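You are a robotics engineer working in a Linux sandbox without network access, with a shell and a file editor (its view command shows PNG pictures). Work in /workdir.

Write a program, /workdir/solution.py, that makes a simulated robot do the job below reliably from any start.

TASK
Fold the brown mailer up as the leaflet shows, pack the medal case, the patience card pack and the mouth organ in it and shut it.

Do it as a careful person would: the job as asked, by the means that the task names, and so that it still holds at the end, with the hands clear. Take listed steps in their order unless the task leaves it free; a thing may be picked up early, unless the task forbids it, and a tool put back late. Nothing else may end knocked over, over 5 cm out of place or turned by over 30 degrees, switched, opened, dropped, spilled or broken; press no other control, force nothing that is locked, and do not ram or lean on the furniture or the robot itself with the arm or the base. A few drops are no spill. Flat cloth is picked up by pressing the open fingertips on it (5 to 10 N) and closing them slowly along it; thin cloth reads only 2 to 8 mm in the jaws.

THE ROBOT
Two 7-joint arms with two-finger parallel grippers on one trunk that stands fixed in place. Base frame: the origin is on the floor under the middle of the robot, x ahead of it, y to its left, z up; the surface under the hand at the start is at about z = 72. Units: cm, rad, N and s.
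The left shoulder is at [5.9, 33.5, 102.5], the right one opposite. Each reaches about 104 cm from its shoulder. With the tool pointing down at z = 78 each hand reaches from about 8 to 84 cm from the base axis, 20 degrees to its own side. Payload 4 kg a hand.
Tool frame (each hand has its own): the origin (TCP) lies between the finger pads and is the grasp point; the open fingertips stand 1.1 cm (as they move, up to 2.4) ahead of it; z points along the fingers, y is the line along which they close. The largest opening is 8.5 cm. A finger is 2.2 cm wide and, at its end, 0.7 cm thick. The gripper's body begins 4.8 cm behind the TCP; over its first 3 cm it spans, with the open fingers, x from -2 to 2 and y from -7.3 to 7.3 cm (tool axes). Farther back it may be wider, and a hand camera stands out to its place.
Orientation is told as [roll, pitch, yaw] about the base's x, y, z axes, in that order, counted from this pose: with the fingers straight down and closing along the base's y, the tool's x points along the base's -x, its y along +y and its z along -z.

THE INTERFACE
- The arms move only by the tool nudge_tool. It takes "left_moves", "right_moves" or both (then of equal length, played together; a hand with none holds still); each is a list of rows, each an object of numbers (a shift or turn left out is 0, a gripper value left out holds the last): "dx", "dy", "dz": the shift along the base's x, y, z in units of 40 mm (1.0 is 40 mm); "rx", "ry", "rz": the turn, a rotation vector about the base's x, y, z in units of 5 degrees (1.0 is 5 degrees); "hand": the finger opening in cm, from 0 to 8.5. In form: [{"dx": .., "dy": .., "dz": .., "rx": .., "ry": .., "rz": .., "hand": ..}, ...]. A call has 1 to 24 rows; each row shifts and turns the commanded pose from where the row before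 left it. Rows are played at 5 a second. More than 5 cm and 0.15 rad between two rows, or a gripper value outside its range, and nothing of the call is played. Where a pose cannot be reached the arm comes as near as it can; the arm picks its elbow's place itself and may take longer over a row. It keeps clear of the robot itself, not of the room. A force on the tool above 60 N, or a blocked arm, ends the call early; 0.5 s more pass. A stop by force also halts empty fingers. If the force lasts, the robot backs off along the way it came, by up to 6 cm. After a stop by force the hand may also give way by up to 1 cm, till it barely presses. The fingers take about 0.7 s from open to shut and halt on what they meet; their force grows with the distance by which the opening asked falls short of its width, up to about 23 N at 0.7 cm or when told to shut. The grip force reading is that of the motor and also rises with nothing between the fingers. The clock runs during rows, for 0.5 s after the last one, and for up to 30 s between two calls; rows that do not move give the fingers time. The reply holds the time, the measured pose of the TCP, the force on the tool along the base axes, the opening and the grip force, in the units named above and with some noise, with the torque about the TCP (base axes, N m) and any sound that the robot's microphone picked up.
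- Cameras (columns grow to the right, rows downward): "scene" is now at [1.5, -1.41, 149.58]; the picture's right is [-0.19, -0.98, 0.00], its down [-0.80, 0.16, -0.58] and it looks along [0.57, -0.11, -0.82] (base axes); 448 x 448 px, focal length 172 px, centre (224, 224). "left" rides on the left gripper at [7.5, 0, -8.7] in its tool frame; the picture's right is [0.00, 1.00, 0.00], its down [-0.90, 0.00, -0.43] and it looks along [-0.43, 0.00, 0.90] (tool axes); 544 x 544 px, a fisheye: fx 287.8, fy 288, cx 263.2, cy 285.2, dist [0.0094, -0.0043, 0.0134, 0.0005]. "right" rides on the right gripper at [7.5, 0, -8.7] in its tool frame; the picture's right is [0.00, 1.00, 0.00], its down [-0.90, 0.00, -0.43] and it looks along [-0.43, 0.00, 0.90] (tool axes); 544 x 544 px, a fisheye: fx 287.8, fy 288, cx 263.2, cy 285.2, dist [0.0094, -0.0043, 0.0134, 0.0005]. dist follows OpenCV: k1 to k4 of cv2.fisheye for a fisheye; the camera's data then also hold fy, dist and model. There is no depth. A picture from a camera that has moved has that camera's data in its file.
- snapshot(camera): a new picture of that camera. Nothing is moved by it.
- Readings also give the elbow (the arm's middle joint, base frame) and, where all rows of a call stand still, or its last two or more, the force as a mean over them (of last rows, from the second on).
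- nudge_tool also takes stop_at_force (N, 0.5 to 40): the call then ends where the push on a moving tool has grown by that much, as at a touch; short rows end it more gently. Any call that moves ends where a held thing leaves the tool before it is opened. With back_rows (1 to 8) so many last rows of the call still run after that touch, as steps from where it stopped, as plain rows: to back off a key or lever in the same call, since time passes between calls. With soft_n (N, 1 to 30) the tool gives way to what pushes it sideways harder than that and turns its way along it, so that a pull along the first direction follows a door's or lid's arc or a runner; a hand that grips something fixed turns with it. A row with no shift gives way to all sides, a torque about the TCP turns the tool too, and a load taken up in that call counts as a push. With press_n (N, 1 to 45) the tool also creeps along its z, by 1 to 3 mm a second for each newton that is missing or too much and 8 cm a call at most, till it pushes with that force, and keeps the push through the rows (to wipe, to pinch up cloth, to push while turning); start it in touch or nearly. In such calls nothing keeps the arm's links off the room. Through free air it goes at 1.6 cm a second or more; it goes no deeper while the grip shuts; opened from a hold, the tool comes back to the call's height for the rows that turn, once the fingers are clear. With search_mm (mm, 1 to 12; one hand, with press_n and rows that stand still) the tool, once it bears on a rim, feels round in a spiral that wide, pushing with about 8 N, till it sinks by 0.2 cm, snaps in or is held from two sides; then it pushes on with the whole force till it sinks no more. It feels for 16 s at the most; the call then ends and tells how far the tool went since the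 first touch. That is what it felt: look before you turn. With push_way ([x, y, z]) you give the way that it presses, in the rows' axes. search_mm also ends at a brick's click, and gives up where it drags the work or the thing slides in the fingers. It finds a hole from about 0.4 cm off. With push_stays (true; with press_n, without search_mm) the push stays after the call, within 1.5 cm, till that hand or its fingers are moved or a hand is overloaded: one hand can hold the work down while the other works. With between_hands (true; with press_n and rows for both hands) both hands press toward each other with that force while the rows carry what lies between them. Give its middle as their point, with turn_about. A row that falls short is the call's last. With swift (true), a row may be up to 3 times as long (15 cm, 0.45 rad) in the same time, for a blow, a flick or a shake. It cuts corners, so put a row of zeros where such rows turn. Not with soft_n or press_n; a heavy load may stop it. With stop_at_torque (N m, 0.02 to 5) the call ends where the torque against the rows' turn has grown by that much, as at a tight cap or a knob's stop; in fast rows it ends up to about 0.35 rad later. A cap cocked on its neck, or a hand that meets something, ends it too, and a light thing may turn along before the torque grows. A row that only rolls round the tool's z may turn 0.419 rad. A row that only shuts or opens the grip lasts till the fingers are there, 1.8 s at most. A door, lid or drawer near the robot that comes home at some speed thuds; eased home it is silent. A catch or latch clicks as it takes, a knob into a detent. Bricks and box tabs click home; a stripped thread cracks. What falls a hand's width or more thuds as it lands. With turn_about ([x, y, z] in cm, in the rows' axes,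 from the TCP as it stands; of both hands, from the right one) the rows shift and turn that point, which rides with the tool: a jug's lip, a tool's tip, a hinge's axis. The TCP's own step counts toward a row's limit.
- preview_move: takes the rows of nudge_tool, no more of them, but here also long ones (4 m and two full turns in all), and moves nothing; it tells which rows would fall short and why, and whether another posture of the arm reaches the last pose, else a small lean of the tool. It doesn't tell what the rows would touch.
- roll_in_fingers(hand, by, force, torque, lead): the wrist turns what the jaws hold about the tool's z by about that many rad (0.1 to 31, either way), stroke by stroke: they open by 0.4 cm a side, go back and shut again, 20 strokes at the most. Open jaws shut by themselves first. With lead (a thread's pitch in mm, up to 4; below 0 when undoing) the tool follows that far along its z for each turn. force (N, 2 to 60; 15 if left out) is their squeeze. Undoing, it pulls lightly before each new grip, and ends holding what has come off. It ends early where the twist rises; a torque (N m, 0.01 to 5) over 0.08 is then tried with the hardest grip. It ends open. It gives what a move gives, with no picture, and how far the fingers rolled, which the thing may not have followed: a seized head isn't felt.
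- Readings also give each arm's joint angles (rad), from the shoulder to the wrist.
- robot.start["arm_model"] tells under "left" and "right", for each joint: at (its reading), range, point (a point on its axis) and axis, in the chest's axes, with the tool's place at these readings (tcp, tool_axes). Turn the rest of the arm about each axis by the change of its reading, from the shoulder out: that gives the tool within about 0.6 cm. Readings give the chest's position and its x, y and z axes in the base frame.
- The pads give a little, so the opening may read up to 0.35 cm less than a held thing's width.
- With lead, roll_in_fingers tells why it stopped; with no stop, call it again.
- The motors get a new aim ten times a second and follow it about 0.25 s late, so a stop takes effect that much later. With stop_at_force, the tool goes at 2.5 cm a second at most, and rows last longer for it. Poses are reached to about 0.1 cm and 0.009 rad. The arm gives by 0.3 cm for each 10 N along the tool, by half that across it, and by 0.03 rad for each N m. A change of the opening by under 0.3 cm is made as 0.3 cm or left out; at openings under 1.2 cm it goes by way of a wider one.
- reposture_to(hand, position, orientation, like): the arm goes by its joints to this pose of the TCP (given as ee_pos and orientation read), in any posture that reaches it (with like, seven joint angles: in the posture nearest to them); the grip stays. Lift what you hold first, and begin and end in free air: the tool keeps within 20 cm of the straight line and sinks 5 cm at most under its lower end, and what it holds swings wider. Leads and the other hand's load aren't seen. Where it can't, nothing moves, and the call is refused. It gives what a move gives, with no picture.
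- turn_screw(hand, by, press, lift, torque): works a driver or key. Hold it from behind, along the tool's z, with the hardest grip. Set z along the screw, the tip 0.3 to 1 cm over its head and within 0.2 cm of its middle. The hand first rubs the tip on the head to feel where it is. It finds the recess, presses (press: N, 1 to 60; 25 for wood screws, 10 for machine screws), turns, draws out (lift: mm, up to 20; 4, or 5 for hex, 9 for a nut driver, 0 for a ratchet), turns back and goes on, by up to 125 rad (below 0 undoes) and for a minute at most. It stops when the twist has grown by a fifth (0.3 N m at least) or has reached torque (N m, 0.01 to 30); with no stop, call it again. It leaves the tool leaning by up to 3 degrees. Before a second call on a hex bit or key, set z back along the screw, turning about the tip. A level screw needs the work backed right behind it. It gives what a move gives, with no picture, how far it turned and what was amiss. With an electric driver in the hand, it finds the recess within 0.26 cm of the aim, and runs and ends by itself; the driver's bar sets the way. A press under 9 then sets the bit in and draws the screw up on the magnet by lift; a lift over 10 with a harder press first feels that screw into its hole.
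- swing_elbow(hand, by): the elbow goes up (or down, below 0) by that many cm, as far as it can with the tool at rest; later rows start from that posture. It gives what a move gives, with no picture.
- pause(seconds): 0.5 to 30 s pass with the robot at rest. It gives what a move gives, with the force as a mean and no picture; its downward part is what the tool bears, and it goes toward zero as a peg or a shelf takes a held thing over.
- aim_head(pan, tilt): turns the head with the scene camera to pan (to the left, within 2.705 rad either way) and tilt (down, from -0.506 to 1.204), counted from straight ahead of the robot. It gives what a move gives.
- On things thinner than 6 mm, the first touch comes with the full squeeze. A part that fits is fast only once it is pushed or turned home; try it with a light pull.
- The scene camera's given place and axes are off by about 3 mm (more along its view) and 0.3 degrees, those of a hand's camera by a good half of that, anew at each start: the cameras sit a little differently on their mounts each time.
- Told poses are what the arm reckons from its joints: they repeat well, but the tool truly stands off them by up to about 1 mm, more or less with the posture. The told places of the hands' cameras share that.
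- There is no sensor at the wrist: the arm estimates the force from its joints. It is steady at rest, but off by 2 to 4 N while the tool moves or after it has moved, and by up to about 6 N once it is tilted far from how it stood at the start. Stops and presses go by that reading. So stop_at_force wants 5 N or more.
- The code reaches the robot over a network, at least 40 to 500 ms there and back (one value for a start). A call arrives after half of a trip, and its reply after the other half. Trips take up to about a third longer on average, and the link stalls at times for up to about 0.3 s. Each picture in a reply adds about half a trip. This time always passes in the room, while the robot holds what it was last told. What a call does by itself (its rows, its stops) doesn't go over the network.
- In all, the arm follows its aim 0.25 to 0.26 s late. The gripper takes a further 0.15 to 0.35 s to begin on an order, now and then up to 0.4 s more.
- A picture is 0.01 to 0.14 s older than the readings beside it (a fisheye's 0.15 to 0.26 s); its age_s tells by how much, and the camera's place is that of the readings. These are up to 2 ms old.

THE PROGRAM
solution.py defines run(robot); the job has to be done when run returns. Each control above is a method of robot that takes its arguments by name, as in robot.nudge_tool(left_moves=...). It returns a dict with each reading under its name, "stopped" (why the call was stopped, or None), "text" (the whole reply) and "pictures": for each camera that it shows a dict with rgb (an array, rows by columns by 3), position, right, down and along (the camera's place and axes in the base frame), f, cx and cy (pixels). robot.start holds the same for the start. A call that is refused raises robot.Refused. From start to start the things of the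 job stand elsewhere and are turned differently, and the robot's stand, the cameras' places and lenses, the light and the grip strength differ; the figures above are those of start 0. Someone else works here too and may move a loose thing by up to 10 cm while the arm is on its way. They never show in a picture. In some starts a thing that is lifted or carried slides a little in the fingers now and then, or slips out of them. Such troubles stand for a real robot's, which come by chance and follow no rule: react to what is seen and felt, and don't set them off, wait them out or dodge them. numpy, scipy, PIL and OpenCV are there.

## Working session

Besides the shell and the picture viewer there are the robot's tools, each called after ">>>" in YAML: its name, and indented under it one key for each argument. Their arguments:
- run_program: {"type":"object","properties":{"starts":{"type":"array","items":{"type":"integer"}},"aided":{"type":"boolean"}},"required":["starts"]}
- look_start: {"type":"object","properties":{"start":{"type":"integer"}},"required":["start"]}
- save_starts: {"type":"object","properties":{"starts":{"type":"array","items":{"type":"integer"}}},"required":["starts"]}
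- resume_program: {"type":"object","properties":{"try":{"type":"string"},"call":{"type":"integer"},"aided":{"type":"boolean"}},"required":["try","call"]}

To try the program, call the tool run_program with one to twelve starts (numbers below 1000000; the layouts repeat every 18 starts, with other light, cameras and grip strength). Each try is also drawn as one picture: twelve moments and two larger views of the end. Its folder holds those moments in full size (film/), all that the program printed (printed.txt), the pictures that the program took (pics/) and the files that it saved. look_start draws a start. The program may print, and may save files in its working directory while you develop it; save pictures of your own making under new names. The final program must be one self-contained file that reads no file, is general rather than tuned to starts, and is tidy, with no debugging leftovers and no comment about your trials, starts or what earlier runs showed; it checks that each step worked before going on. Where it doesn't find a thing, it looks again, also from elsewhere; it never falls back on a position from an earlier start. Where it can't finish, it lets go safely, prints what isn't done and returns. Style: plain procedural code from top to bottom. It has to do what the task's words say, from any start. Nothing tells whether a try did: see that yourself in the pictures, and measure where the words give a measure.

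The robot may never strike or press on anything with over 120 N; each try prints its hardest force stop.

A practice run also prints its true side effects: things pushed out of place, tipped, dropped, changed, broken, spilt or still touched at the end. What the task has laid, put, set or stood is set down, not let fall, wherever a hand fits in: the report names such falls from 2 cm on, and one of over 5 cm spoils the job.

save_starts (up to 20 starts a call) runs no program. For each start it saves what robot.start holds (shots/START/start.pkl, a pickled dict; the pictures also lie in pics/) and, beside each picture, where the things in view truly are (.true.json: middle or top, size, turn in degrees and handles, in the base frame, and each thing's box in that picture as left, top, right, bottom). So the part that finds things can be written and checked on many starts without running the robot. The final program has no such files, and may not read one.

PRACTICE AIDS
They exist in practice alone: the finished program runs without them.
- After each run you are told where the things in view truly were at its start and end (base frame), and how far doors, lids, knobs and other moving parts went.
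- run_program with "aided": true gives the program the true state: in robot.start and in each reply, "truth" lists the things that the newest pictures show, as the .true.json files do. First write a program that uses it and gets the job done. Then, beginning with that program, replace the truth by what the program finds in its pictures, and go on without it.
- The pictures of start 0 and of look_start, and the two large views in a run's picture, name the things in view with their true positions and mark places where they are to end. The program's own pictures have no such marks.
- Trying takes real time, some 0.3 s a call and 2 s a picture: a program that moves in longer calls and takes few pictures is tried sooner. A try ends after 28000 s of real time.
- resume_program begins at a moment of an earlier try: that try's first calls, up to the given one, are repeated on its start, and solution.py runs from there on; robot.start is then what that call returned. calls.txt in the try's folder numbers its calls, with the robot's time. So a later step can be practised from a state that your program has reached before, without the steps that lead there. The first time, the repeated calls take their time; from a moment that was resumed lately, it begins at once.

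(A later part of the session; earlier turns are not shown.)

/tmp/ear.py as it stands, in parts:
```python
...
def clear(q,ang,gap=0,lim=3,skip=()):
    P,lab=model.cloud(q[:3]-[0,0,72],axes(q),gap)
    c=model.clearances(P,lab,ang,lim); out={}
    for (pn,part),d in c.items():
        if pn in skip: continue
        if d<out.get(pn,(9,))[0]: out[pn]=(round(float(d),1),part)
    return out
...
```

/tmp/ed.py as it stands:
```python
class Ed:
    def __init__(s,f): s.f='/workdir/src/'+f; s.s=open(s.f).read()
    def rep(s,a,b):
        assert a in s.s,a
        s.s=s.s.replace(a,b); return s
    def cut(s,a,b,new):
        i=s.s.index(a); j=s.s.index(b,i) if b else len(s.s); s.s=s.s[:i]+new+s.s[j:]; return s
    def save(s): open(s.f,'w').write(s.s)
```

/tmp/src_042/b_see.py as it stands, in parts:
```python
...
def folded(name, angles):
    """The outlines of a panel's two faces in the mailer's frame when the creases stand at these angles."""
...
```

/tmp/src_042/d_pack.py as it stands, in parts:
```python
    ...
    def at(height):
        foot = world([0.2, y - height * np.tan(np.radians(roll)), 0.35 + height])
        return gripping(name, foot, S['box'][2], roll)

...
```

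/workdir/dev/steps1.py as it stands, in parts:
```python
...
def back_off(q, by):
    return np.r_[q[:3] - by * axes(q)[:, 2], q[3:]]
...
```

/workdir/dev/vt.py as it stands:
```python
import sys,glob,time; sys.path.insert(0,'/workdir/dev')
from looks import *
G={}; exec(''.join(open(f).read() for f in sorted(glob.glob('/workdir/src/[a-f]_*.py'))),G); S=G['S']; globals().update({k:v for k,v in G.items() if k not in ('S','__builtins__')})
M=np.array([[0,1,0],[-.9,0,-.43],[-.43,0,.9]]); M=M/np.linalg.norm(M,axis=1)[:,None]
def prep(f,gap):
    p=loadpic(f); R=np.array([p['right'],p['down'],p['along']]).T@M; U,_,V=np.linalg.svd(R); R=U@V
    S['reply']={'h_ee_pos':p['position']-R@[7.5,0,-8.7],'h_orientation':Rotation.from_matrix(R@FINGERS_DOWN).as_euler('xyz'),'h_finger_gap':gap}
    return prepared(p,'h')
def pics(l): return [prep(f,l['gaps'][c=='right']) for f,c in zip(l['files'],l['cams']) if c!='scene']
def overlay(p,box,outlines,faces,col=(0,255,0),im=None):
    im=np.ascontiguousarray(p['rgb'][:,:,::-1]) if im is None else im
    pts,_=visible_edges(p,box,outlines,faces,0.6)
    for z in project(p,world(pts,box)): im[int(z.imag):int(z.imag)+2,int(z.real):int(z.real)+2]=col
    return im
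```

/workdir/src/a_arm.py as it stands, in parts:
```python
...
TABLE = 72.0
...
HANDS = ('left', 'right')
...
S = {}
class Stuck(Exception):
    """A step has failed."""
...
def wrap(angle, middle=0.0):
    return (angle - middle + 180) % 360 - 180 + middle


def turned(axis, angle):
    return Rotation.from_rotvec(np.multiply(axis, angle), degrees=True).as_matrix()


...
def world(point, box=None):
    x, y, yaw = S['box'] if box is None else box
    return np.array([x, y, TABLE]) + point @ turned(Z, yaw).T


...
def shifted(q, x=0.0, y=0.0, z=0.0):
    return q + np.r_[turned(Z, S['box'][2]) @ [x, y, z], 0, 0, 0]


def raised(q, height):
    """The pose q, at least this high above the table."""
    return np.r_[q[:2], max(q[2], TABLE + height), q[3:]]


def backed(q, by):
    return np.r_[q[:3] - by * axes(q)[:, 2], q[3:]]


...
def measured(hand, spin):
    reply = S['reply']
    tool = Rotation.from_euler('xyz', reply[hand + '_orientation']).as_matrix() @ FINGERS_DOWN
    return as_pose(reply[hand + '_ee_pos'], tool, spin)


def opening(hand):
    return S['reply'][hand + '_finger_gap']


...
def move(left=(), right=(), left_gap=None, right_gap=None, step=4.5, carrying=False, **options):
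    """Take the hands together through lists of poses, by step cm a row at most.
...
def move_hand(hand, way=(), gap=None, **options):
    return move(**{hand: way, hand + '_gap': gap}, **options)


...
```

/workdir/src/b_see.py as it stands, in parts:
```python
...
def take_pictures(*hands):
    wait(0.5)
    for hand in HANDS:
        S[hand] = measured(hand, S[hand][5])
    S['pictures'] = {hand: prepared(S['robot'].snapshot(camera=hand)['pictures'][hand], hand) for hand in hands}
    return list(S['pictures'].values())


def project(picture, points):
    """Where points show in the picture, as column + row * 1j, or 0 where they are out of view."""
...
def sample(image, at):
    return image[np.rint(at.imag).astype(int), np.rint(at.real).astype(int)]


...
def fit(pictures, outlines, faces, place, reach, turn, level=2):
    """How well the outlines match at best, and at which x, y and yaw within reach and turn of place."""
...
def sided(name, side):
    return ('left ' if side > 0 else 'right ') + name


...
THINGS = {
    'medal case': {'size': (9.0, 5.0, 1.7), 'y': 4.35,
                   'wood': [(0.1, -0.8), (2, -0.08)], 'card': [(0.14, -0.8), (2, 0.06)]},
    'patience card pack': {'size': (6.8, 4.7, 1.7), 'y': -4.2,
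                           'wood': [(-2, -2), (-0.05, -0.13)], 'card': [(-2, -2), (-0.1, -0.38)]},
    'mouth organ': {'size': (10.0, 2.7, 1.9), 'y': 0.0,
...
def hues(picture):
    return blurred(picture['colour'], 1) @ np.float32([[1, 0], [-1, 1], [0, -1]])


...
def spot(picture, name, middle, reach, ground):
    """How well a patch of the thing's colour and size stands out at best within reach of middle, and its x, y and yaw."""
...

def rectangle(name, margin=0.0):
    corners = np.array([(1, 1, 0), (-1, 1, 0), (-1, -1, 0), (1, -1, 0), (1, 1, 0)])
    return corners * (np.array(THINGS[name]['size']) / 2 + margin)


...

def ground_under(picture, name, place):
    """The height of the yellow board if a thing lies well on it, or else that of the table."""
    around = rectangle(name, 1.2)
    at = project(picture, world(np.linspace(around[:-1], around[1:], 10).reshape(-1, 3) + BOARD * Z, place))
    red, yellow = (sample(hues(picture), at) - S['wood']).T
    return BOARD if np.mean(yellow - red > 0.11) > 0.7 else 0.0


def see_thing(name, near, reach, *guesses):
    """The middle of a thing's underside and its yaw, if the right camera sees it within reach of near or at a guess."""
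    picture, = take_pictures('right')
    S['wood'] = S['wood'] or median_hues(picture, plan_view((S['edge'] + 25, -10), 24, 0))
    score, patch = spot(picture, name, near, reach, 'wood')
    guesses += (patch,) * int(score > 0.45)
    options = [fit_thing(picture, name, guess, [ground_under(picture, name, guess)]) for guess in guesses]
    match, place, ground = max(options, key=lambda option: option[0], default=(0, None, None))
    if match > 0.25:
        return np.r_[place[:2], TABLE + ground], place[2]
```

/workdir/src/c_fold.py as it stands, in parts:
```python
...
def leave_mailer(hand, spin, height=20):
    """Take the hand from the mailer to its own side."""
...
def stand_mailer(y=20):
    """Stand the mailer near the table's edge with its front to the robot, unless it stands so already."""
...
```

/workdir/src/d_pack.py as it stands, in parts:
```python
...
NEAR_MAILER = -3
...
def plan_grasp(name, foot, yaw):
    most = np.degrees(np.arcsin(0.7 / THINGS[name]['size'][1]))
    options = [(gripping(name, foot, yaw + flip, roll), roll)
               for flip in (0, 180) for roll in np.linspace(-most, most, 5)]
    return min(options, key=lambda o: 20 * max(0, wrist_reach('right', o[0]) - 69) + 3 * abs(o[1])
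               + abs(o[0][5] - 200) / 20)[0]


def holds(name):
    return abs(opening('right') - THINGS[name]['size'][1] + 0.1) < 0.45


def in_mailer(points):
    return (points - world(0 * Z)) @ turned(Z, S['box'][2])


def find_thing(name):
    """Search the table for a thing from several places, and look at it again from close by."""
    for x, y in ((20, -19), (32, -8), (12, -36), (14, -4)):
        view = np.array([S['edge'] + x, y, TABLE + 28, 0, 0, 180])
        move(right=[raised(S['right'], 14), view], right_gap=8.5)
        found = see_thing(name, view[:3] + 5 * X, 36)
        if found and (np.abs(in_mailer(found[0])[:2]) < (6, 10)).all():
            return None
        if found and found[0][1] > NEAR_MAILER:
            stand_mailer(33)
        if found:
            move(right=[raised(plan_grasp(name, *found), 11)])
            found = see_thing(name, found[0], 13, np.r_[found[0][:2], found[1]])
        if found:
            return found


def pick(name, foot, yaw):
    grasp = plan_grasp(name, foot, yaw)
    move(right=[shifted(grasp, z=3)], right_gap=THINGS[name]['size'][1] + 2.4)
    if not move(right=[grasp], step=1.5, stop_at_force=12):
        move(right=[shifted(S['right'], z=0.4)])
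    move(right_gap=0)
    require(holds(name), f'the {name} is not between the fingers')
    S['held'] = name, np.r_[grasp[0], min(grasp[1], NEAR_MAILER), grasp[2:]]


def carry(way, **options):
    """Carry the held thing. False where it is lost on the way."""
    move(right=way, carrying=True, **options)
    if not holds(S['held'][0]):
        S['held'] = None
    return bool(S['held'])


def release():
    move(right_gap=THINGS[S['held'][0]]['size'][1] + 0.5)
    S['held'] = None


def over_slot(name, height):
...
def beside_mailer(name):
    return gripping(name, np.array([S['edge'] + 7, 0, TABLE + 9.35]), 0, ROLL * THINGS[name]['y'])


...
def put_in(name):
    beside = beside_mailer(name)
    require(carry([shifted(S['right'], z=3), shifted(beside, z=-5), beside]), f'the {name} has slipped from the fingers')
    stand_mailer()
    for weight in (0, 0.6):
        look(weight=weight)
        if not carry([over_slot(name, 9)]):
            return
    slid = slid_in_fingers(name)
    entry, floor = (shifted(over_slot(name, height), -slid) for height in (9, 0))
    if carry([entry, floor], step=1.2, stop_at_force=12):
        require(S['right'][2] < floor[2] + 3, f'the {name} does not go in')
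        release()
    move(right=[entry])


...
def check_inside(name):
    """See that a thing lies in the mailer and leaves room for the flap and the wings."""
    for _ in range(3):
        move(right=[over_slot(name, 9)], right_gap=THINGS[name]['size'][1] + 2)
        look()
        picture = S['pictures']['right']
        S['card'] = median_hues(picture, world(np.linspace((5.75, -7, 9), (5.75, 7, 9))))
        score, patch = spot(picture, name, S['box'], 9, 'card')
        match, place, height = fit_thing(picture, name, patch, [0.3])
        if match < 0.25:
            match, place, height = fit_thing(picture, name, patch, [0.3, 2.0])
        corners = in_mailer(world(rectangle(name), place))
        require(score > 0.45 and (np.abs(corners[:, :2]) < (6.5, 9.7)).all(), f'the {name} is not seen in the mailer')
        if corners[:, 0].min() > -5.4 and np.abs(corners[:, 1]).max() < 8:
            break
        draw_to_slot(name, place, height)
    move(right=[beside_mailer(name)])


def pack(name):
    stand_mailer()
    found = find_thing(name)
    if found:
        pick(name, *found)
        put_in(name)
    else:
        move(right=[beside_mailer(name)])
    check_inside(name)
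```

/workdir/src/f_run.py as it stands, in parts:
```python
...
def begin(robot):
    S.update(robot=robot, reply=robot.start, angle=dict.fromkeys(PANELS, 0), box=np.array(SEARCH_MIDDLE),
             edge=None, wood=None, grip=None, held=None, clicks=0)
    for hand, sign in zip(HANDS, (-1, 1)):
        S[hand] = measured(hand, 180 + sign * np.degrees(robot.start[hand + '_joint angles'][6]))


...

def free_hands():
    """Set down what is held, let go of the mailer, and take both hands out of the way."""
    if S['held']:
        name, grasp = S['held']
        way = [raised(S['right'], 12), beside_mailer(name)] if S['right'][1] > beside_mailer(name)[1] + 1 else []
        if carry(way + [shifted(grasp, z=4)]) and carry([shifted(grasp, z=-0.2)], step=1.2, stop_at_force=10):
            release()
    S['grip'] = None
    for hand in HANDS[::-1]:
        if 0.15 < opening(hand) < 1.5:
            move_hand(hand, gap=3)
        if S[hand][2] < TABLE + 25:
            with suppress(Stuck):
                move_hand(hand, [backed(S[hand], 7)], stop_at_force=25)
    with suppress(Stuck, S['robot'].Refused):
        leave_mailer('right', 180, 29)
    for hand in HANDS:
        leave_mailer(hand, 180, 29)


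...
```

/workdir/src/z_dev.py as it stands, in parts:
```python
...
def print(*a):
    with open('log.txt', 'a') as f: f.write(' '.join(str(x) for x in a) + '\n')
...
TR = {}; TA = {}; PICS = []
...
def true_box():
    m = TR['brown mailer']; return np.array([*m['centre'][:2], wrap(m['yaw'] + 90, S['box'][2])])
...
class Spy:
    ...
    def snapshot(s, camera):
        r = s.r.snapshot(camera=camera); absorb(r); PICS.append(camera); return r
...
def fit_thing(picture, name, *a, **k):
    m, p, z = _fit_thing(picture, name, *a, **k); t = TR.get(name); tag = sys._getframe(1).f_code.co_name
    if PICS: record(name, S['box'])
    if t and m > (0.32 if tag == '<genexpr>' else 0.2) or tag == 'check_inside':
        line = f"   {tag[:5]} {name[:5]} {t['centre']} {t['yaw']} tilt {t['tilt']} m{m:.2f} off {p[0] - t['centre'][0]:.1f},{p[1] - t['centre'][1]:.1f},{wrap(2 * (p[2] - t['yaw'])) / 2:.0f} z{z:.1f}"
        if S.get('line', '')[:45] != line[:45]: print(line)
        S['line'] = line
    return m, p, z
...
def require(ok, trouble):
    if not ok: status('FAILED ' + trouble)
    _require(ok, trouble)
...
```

View /tmp/a.png

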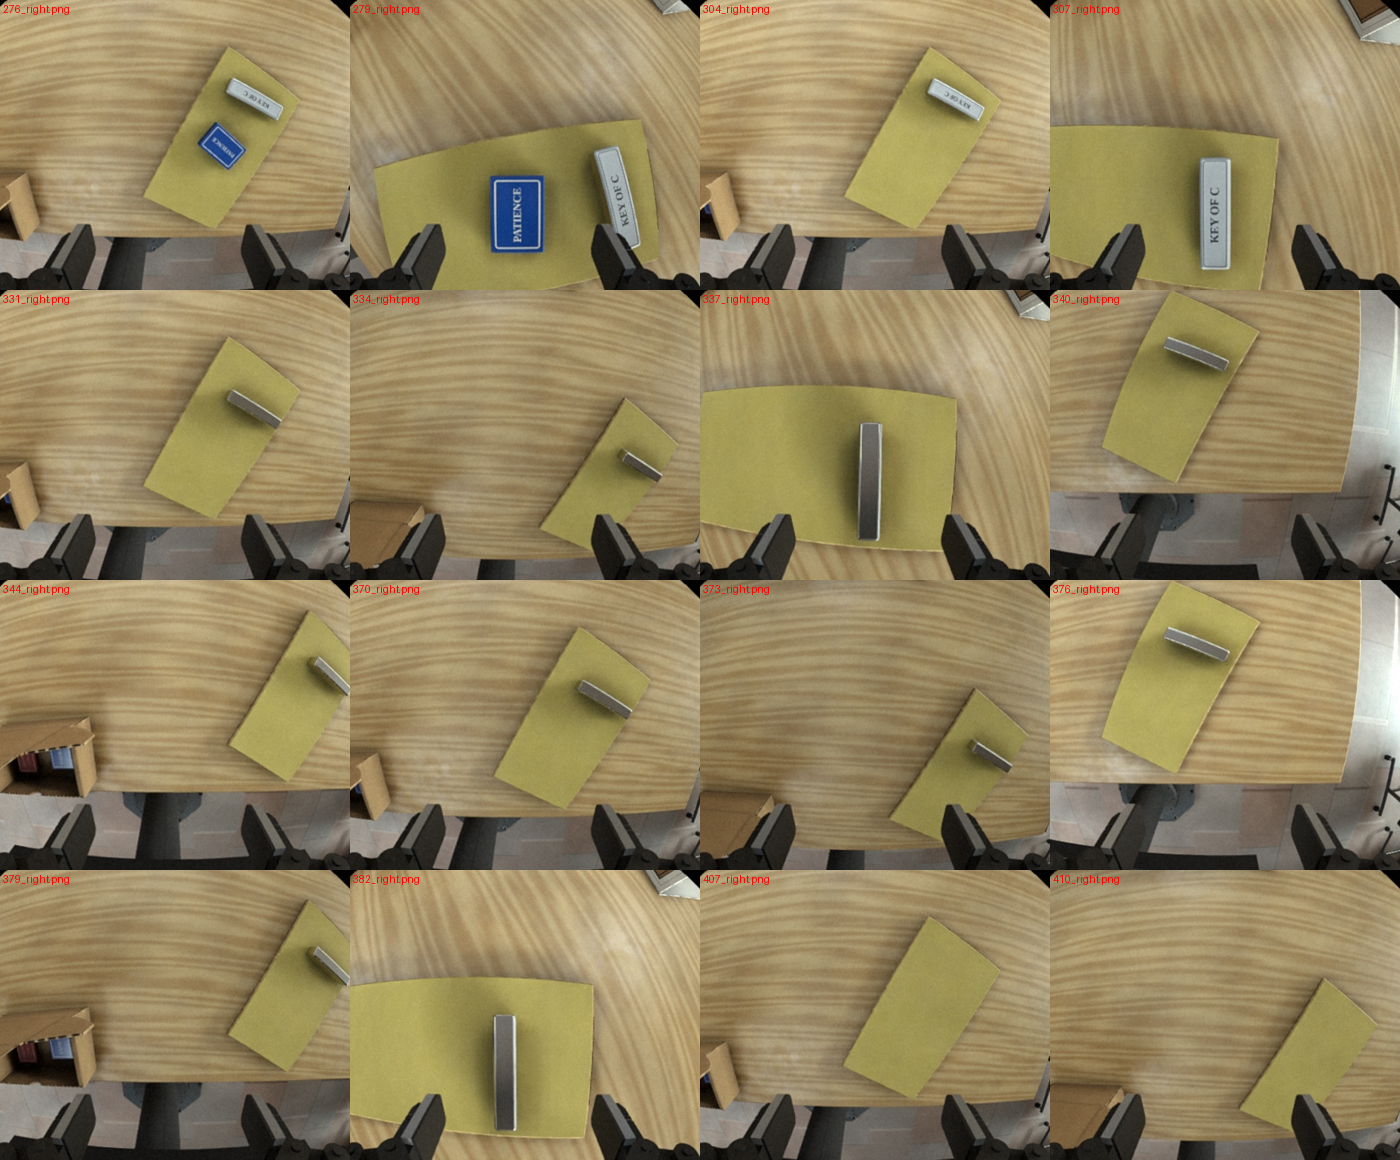

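```bash
cd /workdir; python3 - <<'E'
import sys; sys.path.insert(0,'/tmp')
from ed import Ed
e=Ed('b_see.py')
e.cut("def rectangle(name, margin=0.0):","def ground_under(",'''def rectangle(size, margin=0.0):
    corners = np.array([(1, 1, 0), (-1, 1, 0), (-1, -1, 0), (1, -1, 0), (1, 1, 0)])
    return corners * (np.array(size) / 2 + margin)


def ways_to_lie(name):
    """A thing's length, width and height as it lies flat and, if it is narrow, as it stands on its side."""
    length, width, height = THINGS[name]['size']
    return [(length, width, height)] + [(length, height, width)] * (width < 2 * height)


def fit_thing(picture, name, place, heights, roll=0, reach=1.5, turn=8):
    """How well the thing's edges and printed border match at best, at which place, and at which of these heights."""
    options = []
    for size in ways_to_lie(name):
        lines = [rectangle(size), rectangle(size) + size[2] * Z, rectangle(size, -0.33) + size[2] * Z]
        lines = np.array(lines[:2 + (size[1] > size[2])]) @ turned(X, roll).T
        options += [(*fit([picture], lines + z * Z, lines[:2] + z * Z, place, reach, turn), z) for z in heights]
    return max(options, key=lambda option: option[0])


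''')
e.rep("around = rectangle(name, 1.2)","around = rectangle(THINGS[name]['size'], 1.2)")
e.rep('''def see_thing(name, near, reach, *guesses):
    """The middle of a thing's underside and its yaw, if the right camera sees it within reach of near or at a guess."""
    picture, = take_pictures('right')
''','''def see_thing(picture, name, near, reach, *guesses):
    """The middle of a thing's underside and its yaw, if the picture shows it within reach of near or at a guess."""
''')
e.save()
e=Ed('d_pack.py')
e.cut("def holds(name):","def in_mailer(",'''def holds(name):
    return any(abs(opening('right') - size[1] + 0.1) < 0.45 for size in ways_to_lie(name))


''')
e.cut("def find_thing(name):","def carry(",'''def find_thing(name):
    """Search the table for a thing from several places, and look at it again from close by."""
    for x, y in ((20, -19), (32, -8), (12, -36), (14, -8)):
        view = np.array([S['edge'] + x, y, TABLE + 28, 0, 0, 180])
        move(right=[raised(S['right'], 14), view], right_gap=8.5)
        found = see_thing(*take_pictures('right'), name, view[:3] + 5 * X, 36)
        if found and (np.abs(in_mailer(found[0])[:2]) < (6, 10)).all():
            return None
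        if found and found[0][1] > NEAR_MAILER:
            stand_mailer(33)
        if found:
            move(right=[raised(plan_grasp(name, *found), 11)])
            found = see_thing(*take_pictures('right'), name, found[0], 13, np.r_[found[0][:2], found[1]])
        if found:
            return found


def crowded_side(name, foot, yaw):
    """The side of a thing, 1 or -1, on which another lies where a finger is to come down, or else 0."""
    finger = np.linspace((-1.3, THINGS[name]['size'][1] / 2 + 1.55, 0), (1.3, THINGS[name]['size'][1] / 2 + 1.55, 0), 5)
    for other in THINGS:
        seen = other != name and see_thing(S['pictures']['right'], other, foot, 10)
        for side in (1, -1) if seen else ():
            points = (foot + side * finger @ turned(Z, yaw).T - seen[0]) @ turned(Z, seen[1])
            if (np.abs(points) < rectangle(THINGS[other]['size'], 0.7)[0])[:, :2].all(1).any():
                return side
    return 0


def draw_aside(name, foot, yaw, by):
    """Draw a thing sideways with the shut fingertips pressed on its top."""
    top = shifted(plan_grasp(name, foot, yaw), z=1)
    move(right=[shifted(top, z=4)], right_gap=0)
    move(right=[top], step=0.5, stop_at_force=6)
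    move(right=[S['right'] + np.r_[turned(Z, yaw) @ (by * Y), 0, 0, 0]], step=0.4, press_n=7, push_way=[0, 0, -1])
    S['right'] = measured('right', top[5])
    move(right=[shifted(S['right'], z=4)])


def grasp_thing(name, foot, yaw):
    """Lower the open fingers round a thing, and shut them if it is still seen between them."""
    grasp, gap = plan_grasp(name, foot, yaw), THINGS[name]['size'][1] + 2.4
    for height in (3, 0):
        if not move(right=[shifted(grasp, z=height)], right_gap=gap, step=1.5, stop_at_force=12):
            move(right=[shifted(S['right'], z=0.4)])
        match, place, _ = fit_thing(*take_pictures('right'), name, np.r_[foot[:2], yaw], [foot[2] - TABLE])
        if match < 0.2 or np.linalg.norm(place[:2] - foot[:2]) > 1:
            break
    else:
        move(right_gap=0)
        if holds(name):
            S['held'] = name, np.r_[grasp[0], min(grasp[1], NEAR_MAILER), grasp[2:]]
            return True
        move(right_gap=gap)
    move(right=[shifted(S['right'], z=4)])
    return False


def pick(name):
    """Pick a thing up. False where it is nowhere on the table."""
    for _ in range(5):
        found = find_thing(name)
        if not found:
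            return False
        side = crowded_side(name, *found)
        if side:
            draw_aside(name, *found, -2.5 * side)
        elif grasp_thing(name, *found):
            return True
    raise Stuck(f'the {name} could not be picked up')


''')
e.rep("""    move(right_gap=THINGS[S['held'][0]]['size'][1] + 0.5)
""","""    move(right_gap=opening('right') + 0.6)
""")
e.rep("""    require(carry([shifted(S['right'], z=3), shifted(beside, z=-5), beside]), f'the {name} has slipped from the fingers')
    stand_mailer()
""","""    require(carry([shifted(S['right'], z=3), shifted(beside, 3, -8, -5)]), f'the {name} has slipped from the fingers')
    stand_mailer()
    require(carry([shifted(beside, 1, -2, -3), beside]), f'the {name} has slipped from the fingers')
""")
e.rep("world(rectangle(name), place)","world(rectangle(THINGS[name]['size']), place)")
e.rep("""    found = find_thing(name)
    if found:
        pick(name, *found)
        put_in(name)
    else:
        move(right=[beside_mailer(name)])
""","""    if pick(name):
        put_in(name)
    else:
        stand_mailer()
        move(right=[beside_mailer(name)])
""")
e.save()
e=Ed('f_run.py')
e.cut("def free_hands():","    with suppress(Stuck, S['robot'].Refused):",'''def back_off(hand):
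    if 0.15 < opening(hand) < 1.5:
        move_hand(hand, gap=3)
    if S[hand][2] < TABLE + 25:
        with suppress(Stuck):
            move_hand(hand, [backed(S[hand], 7)], stop_at_force=25)


def set_down(name, grasp):
    """Put the held thing back on the table, once the left hand is out of the way."""
    back_off('left')
    leave_mailer('left', 180, 29)
    way = [raised(S['right'], 12), beside_mailer(name)] if S['right'][1] > beside_mailer(name)[1] + 1 else []
    if carry(way + [shifted(grasp, z=4)]) and carry([shifted(grasp, z=-0.2)], step=1.2, stop_at_force=10):
        release()


def free_hands():
    """Set down what is held, let go of the mailer, and take both hands out of the way."""
    S['grip'] = None
    if S['held']:
        set_down(*S['held'])
    for hand in HANDS[::-1]:
        back_off(hand)
''')
e.save()
e=Ed('z_dev.py')
e.s+='''def folded(robot, y=None):
    begin(robot); robot.snapshot(camera='scene'); PICS.clear()
    for h in HANDS: S[h] = measured(h, wrap(S[h][5], 190))
    for side in (1, -1):
        for panel, angle in (('front ear', 90), ('back ear', 90), ('outer wall', 90), ('wall top', 81), ('inner wall', 99)): S['angle'][sided(panel, side)] = angle
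    S['angle'].update({'front wall': 90, 'back wall': 89.5}); S['box'] = true_box(); S['edge'] = S['box'][0] - 9
_crowded = crowded_side
def crowded_side(*a):
    r = _crowded(*a)
    if r: print('CROWDED', r)
    return r
_draw_aside = draw_aside
def draw_aside(name, *a):
    before = [TR[n]['centre'] for n in (name, 'yellow job board')]; _draw_aside(name, *a); S['robot'].snapshot(camera='scene'); PICS.clear()
    print('DRAWN', before, [TR[n]['centre'] for n in (name, 'yellow job board')])
'''
e.rep("or tag == 'check_inside':","or tag in ('check_inside', 'grasp_thing'):").rep("if S.get('line', '')[:45] != line[:45]: print(line)","if S.get('line', '')[:45] != line[:45] or tag == 'grasp_thing': print(line)")
e.save()
E
grep -n "see_thing\|rectangle(\|pick(" src/*.py | cut -c1-150
cat > /tmp/t2.py <<'E'
import sys; sys.path.insert(0,'/workdir/dev')
from vt import *
d='/workdir/runs/070_start65/pics/'; S['edge']=40.3; S['wood']=None
p=prep(d+'304_right.png',8.5); print(see_thing(p,'mouth organ',np.array([65,-19,72.]),36), S['wood'])
for n in (331,334,337,340,344,370,373,376,379,382):
    p=prep(d+f'{n}_right.png',8.5); sc,patch=spot(p,'mouth organ',np.array([65,-25,72.]),30,'wood')
    m,pl,z=fit_thing(p,'mouth organ',patch,[1.2])
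    pts=world(np.linspace((-4,0,3.9),(4,0,3.9),20),pl); at=project(p,pts)
    print(n,round(sc,2),np.round(patch,1),round(m,2),np.round(pl,1),np.round(np.median(sample(hues(p),at[at!=0]),0)-S['wood'],2))
d='/workdir/runs/070_start59/pics/'; S['wood']=None; see_thing(prep(d+'185_right.png',8.5),'medal case',np.array([65,-19,72.]),36)
for n,name in ((188,'medal case'),(216,'patience card pack'),(245,'patience card pack'),(273,'patience card pack'),(308,'patience card pack')):
    p=prep(d+f'{n}_right.png',8.5); S['pictures']={'right':p}; f=see_thing(p,name,np.array([72,-26,72.]),20); t=time.time(); print(n,f,f and crowded_side(name,*f),round(time.time()-t,1))
E
python3 /tmp/t2.py
```

```text
src/b_see.py:301:def rectangle(size, margin=0.0):
src/b_see.py:316:        lines = [rectangle(size), rectangle(size) + size[2] * Z, rectangle(size, -0.33) + size[2] * Z]
src/b_see.py:324:    around = rectangle(THINGS[name]['size'], 1.2)
src/b_see.py:330:def see_thing(picture, name, near, reach, *guesses):
src/d_pack.py:38:        found = see_thing(*take_pictures('right'), name, view[:3] + 5 * X, 36)
src/d_pack.py:45:            found = see_thing(*take_pictures('right'), name, found[0], 13, np.r_[found[0][:2], found[1]])
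src/d_pack.py:54:        seen = other != name and see_thing(S['pictures']['right'], other, foot, 10)
src/d_pack.py:57:            if (np.abs(points) < rectangle(THINGS[other]['size'], 0.7)[0])[:, :2].all(1).any():
src/d_pack.py:91:def pick(name):
src/d_pack.py:183:        corners = in_mailer(world(rectangle(THINGS[name]['size']), place))
src/d_pack.py:193:    if pick(name):
(array([ 68.25, -33.  ,  73.2 ]), np.float64(67.83)) (np.float32(0.11185956), np.float32(0.3025241))
331 0.57 [ 64.5 -33.   65. ] 0.41 [ 64.9 -32.8  66. ] [-0.05 -0.17]
334 0.49 [ 64.5 -33.2  60. ] 0.3 [ 64.1 -34.5  66. ] [-0.04 -0.16]
337 0.74 [ 40.8 -30.5  55. ] 0.05 [ 43.2 -30.7  62.5] [-0.04 -0.23]
340 0.66 [ 64.8 -32.5  65. ] 0.48 [ 65.  -32.7  65. ] [-0.08 -0.24]
344 0.69 [ 64.2 -45.8  15. ] 0.01 [ 64.8 -43.5   5.5] [-0.06 -0.14]
370 0.58 [ 64.5 -33.   65. ] 0.41 [ 64.9 -32.9  64.8] [-0.05 -0.17]
373 0.46 [ 64.8 -33.5  60. ] 0.34 [ 64.8 -32.9  65. ] [-0.04 -0.17]
376 0.65 [ 64.8 -32.5  65. ] 0.47 [ 65.  -32.7  65. ] [-0.09 -0.24]
379 0.72 [ 63.5 -46.   15. ] 0.01 [ 64.8 -43.9   7. ] [-0.06 -0.14]
382 0.71 [ 41.2 -30.   55. ] 0.06 [ 41.6 -29.9  52.2] [-0.05 -0.23]
188 (array([ 66.93, -33.  ,  73.2 ]), np.float64(130.0)) 0 0.2
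216 (array([ 74.35, -26.5 ,  73.2 ]), np.float64(115.84)) 0 0.2
245 (array([ 77.07, -21.97,  73.2 ]), np.float64(122.51)) -1 0.2
273 (array([ 78.78, -20.65,  73.2 ]), np.float64(117.84)) -1 0.2
308 None None 0.0
```

```bash
cd /workdir; ls; wc -l src/*; cat mk; ls runs 2>/dev/null | tail -30; ls -d */ | head -50
```

```text
__pycache__
dev
lg
lq
mk
pics
runs
shots
solution.py
src
start0
tab.py
  196 src/a_arm.py
  338 src/b_see.py
  307 src/c_fold.py
  198 src/d_pack.py
  110 src/e_shut.py
   95 src/f_run.py
   85 src/z_dev.py
 1329 total
#!/bin/bash
# usage: ./mk <<EOF (body of main)
cd /workdir; cat src/[a-f]_*.py src/z_dev.py > solution.py; echo "def main(robot):" >> solution.py; sed 's/^/    /' >> solution.py; python3 -m py_compile solution.py; date
065_start51
066_start51
067_start51
068_start1004
068_start20005
068_start300010
068_start4013
068_start50020
068_start52
068_start53
068_start54
068_start55
068_start56
068_start57
068_start777777
069_start37
069_start41
069_start55
070_start58
070_start59
070_start60
070_start61
070_start62
070_start63
070_start64
070_start65
070_start66
070_start67
070_start68
070_start73
__pycache__/
dev/
pics/
runs/
shots/
src/
start0/
```

```bash
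cd /workdir; cat src/d_pack.py
```

```text
# ---------------------------------------------------------------- packing

LEAN, ROLL = 24, 4.2
NEAR_MAILER = -3


def gripping(name, foot, yaw, roll):
    """The right hand on a thing whose underside has its middle at foot, leaning along the thing and rolled with it."""
    _, width, height = THINGS[name]['size']
    thing = turned(Z, yaw) @ turned(X, roll)
    tool = thing @ turned(Y, -LEAN) @ turned(Z, 180) @ FINGERS_DOWN
    tip = foot + width / 2 * abs(cs(roll)[1]) * Z + thing @ [0.2, 0, height - 1.05]
    return as_pose(tip - tip_length(width) * tool[:, 2], tool, MID_SPIN['right'])


def plan_grasp(name, foot, yaw):
    most = np.degrees(np.arcsin(0.7 / THINGS[name]['size'][1]))
    options = [(gripping(name, foot, yaw + flip, roll), roll)
               for flip in (0, 180) for roll in np.linspace(-most, most, 5)]
    return min(options, key=lambda o: 20 * max(0, wrist_reach('right', o[0]) - 69) + 3 * abs(o[1])
               + abs(o[0][5] - 200) / 20)[0]


def holds(name):
    return any(abs(opening('right') - size[1] + 0.1) < 0.45 for size in ways_to_lie(name))


def in_mailer(points):
    return (points - world(0 * Z)) @ turned(Z, S['box'][2])


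def find_thing(name):
    """Search the table for a thing from several places, and look at it again from close by."""
    for x, y in ((20, -19), (32, -8), (12, -36), (14, -8)):
        view = np.array([S['edge'] + x, y, TABLE + 28, 0, 0, 180])
        move(right=[raised(S['right'], 14), view], right_gap=8.5)
        found = see_thing(*take_pictures('right'), name, view[:3] + 5 * X, 36)
        if found and (np.abs(in_mailer(found[0])[:2]) < (6, 10)).all():
            return None
        if found and found[0][1] > NEAR_MAILER:
            stand_mailer(33)
        if found:
            move(right=[raised(plan_grasp(name, *found), 11)])
            found = see_thing(*take_pictures('right'), name, found[0], 13, np.r_[found[0][:2], found[1]])
        if found:
            return found


def crowded_side(name, foot, yaw):
    """The side of a thing, 1 or -1, on which another lies where a finger is to come down, or else 0."""
    finger = np.linspace((-1.3, THINGS[name]['size'][1] / 2 + 1.55, 0), (1.3, THINGS[name]['size'][1] / 2 + 1.55, 0), 5)
    for other in THINGS:
        seen = other != name and see_thing(S['pictures']['right'], other, foot, 10)
        for side in (1, -1) if seen else ():
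            points = (foot + side * finger @ turned(Z, yaw).T - seen[0]) @ turned(Z, seen[1])
            if (np.abs(points) < rectangle(THINGS[other]['size'], 0.7)[0])[:, :2].all(1).any():
                return side
    return 0


def draw_aside(name, foot, yaw, by):
    """Draw a thing sideways with the shut fingertips pressed on its top."""
    top = shifted(plan_grasp(name, foot, yaw), z=1)
    move(right=[shifted(top, z=4)], right_gap=0)
    move(right=[top], step=0.5, stop_at_force=6)
    move(right=[S['right'] + np.r_[turned(Z, yaw) @ (by * Y), 0, 0, 0]], step=0.4, press_n=7, push_way=[0, 0, -1])
    S['right'] = measured('right', top[5])
    move(right=[shifted(S['right'], z=4)])


def grasp_thing(name, foot, yaw):
    """Lower the open fingers round a thing, and shut them if it is still seen between them."""
    grasp, gap = plan_grasp(name, foot, yaw), THINGS[name]['size'][1] + 2.4
    for height in (3, 0):
        if not move(right=[shifted(grasp, z=height)], right_gap=gap, step=1.5, stop_at_force=12):
            move(right=[shifted(S['right'], z=0.4)])
        match, place, _ = fit_thing(*take_pictures('right'), name, np.r_[foot[:2], yaw], [foot[2] - TABLE])
        if match < 0.2 or np.linalg.norm(place[:2] - foot[:2]) > 1:
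            break
    else:
        move(right_gap=0)
        if holds(name):
            S['held'] = name, np.r_[grasp[0], min(grasp[1], NEAR_MAILER), grasp[2:]]
            return True
        move(right_gap=gap)
    move(right=[shifted(S['right'], z=4)])
    return False


def pick(name):
    """Pick a thing up. False where it is nowhere on the table."""
    for _ in range(5):
        found = find_thing(name)
        if not found:
            return False
        side = crowded_side(name, *found)
        if side:
            draw_aside(name, *found, -2.5 * side)
        elif grasp_thing(name, *found):
            return True
    raise Stuck(f'the {name} could not be picked up')


def carry(way, **options):
    """Carry the held thing. False where it is lost on the way."""
    move(right=way, carrying=True, **options)
    if not holds(S['held'][0]):
        S['held'] = None
    return bool(S['held'])


def release():
    move(right_gap=opening('right') + 0.6)
    S['held'] = None


def over_slot(name, height):
    """The right hand with a thing this high over its place in the mailer, rolled so as to clear the side wall."""
    y = THINGS[name]['y']
    foot = world([0.2, y - height * np.tan(np.radians(ROLL * y)), 0.35 + height])
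    return gripping(name, foot, S['box'][2], ROLL * y)


def beside_mailer(name):
    return gripping(name, np.array([S['edge'] + 7, 0, TABLE + 9.35]), 0, ROLL * THINGS[name]['y'])


def slid_in_fingers(name):
    """How far the held thing has slid along its length, beyond what the camera may mistake."""
    y, width = THINGS[name]['y'], THINGS[name]['size'][1]
    middle = np.array([0.2, y - 9 * np.tan(np.radians(ROLL * y)), 0])
    heights = 9.35 + width / 2 * abs(cs(ROLL * y)[1]) + np.array([0.3, -0.1, -0.5, -0.9])
    guesses = [np.r_[world(middle + by * X)[:2], S['box'][2]] for by in steps_within(2.5, 1.2)]
    match, seen, _ = max((fit_thing(S['pictures']['right'], name, guess, heights, ROLL * y, 0.75, 3) for guess in guesses),
                         key=lambda option: option[0])
    slid = in_mailer(seen)[0] - middle[0]
    require(match > 0.15 and abs(slid) < 1.6, f'the {name} has shifted in the fingers')
    return slid - np.clip(slid, -0.2, 0.2)


def put_in(name):
    beside = beside_mailer(name)
    require(carry([shifted(S['right'], z=3), shifted(beside, 3, -8, -5)]), f'the {name} has slipped from the fingers')
    stand_mailer()
    require(carry([shifted(beside, 1, -2, -3), beside]), f'the {name} has slipped from the fingers')
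    for weight in (0, 0.6):
        look(weight=weight)
        if not carry([over_slot(name, 9)]):
            return
    slid = slid_in_fingers(name)
    entry, floor = (shifted(over_slot(name, height), -slid) for height in (9, 0))
    if carry([entry, floor], step=1.2, stop_at_force=12):
        require(S['right'][2] < floor[2] + 3, f'the {name} does not go in')
        release()
    move(right=[entry])


def draw_to_slot(name, place, height):
    """Draw a thing that lies askew in the mailer to its place, with the fingertips on its top."""
    def on_top(x, y, turn, z):
        tip = [x, y, height + THINGS[name]['size'][2] + z]
        return pose('right', tip, LEAN + 1.5 * abs(y), 180 + 8 * y, turn, 1.5, way=-Z)

    x, y, _ = in_mailer(place)
    turn = np.clip(wrap(2 * (place[2] - S['box'][2])) / 2, -15, 15)
    move(right=[on_top(x, y, turn, 8), on_top(x, y, turn, 1)], right_gap=1.5)
    move(right=[on_top(x, y, turn, -0.3), on_top(0.3, np.clip(y, -4.3, 4.3), 0, -0.3)], step=0.5, stop_at_force=25)
    move(right=[shifted(S['right'], z=2), over_slot(name, 9)])


def check_inside(name):
    """See that a thing lies in the mailer and leaves room for the flap and the wings."""
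    for _ in range(3):
        move(right=[over_slot(name, 9)], right_gap=THINGS[name]['size'][1] + 2)
        look()
        picture = S['pictures']['right']
        S['card'] = median_hues(picture, world(np.linspace((5.75, -7, 9), (5.75, 7, 9))))
        score, patch = spot(picture, name, S['box'], 9, 'card')
        match, place, height = fit_thing(picture, name, patch, [0.3])
        if match < 0.25:
            match, place, height = fit_thing(picture, name, patch, [0.3, 2.0])
        corners = in_mailer(world(rectangle(THINGS[name]['size']), place))
        require(score > 0.45 and (np.abs(corners[:, :2]) < (6.5, 9.7)).all(), f'the {name} is not seen in the mailer')
        if corners[:, 0].min() > -5.4 and np.abs(corners[:, 1]).max() < 8:
            break
        draw_to_slot(name, place, height)
    move(right=[beside_mailer(name)])


def pack(name):
    stand_mailer()
    if pick(name):
        put_in(name)
    else:
        stand_mailer()
        move(right=[beside_mailer(name)])
    check_inside(name)
```

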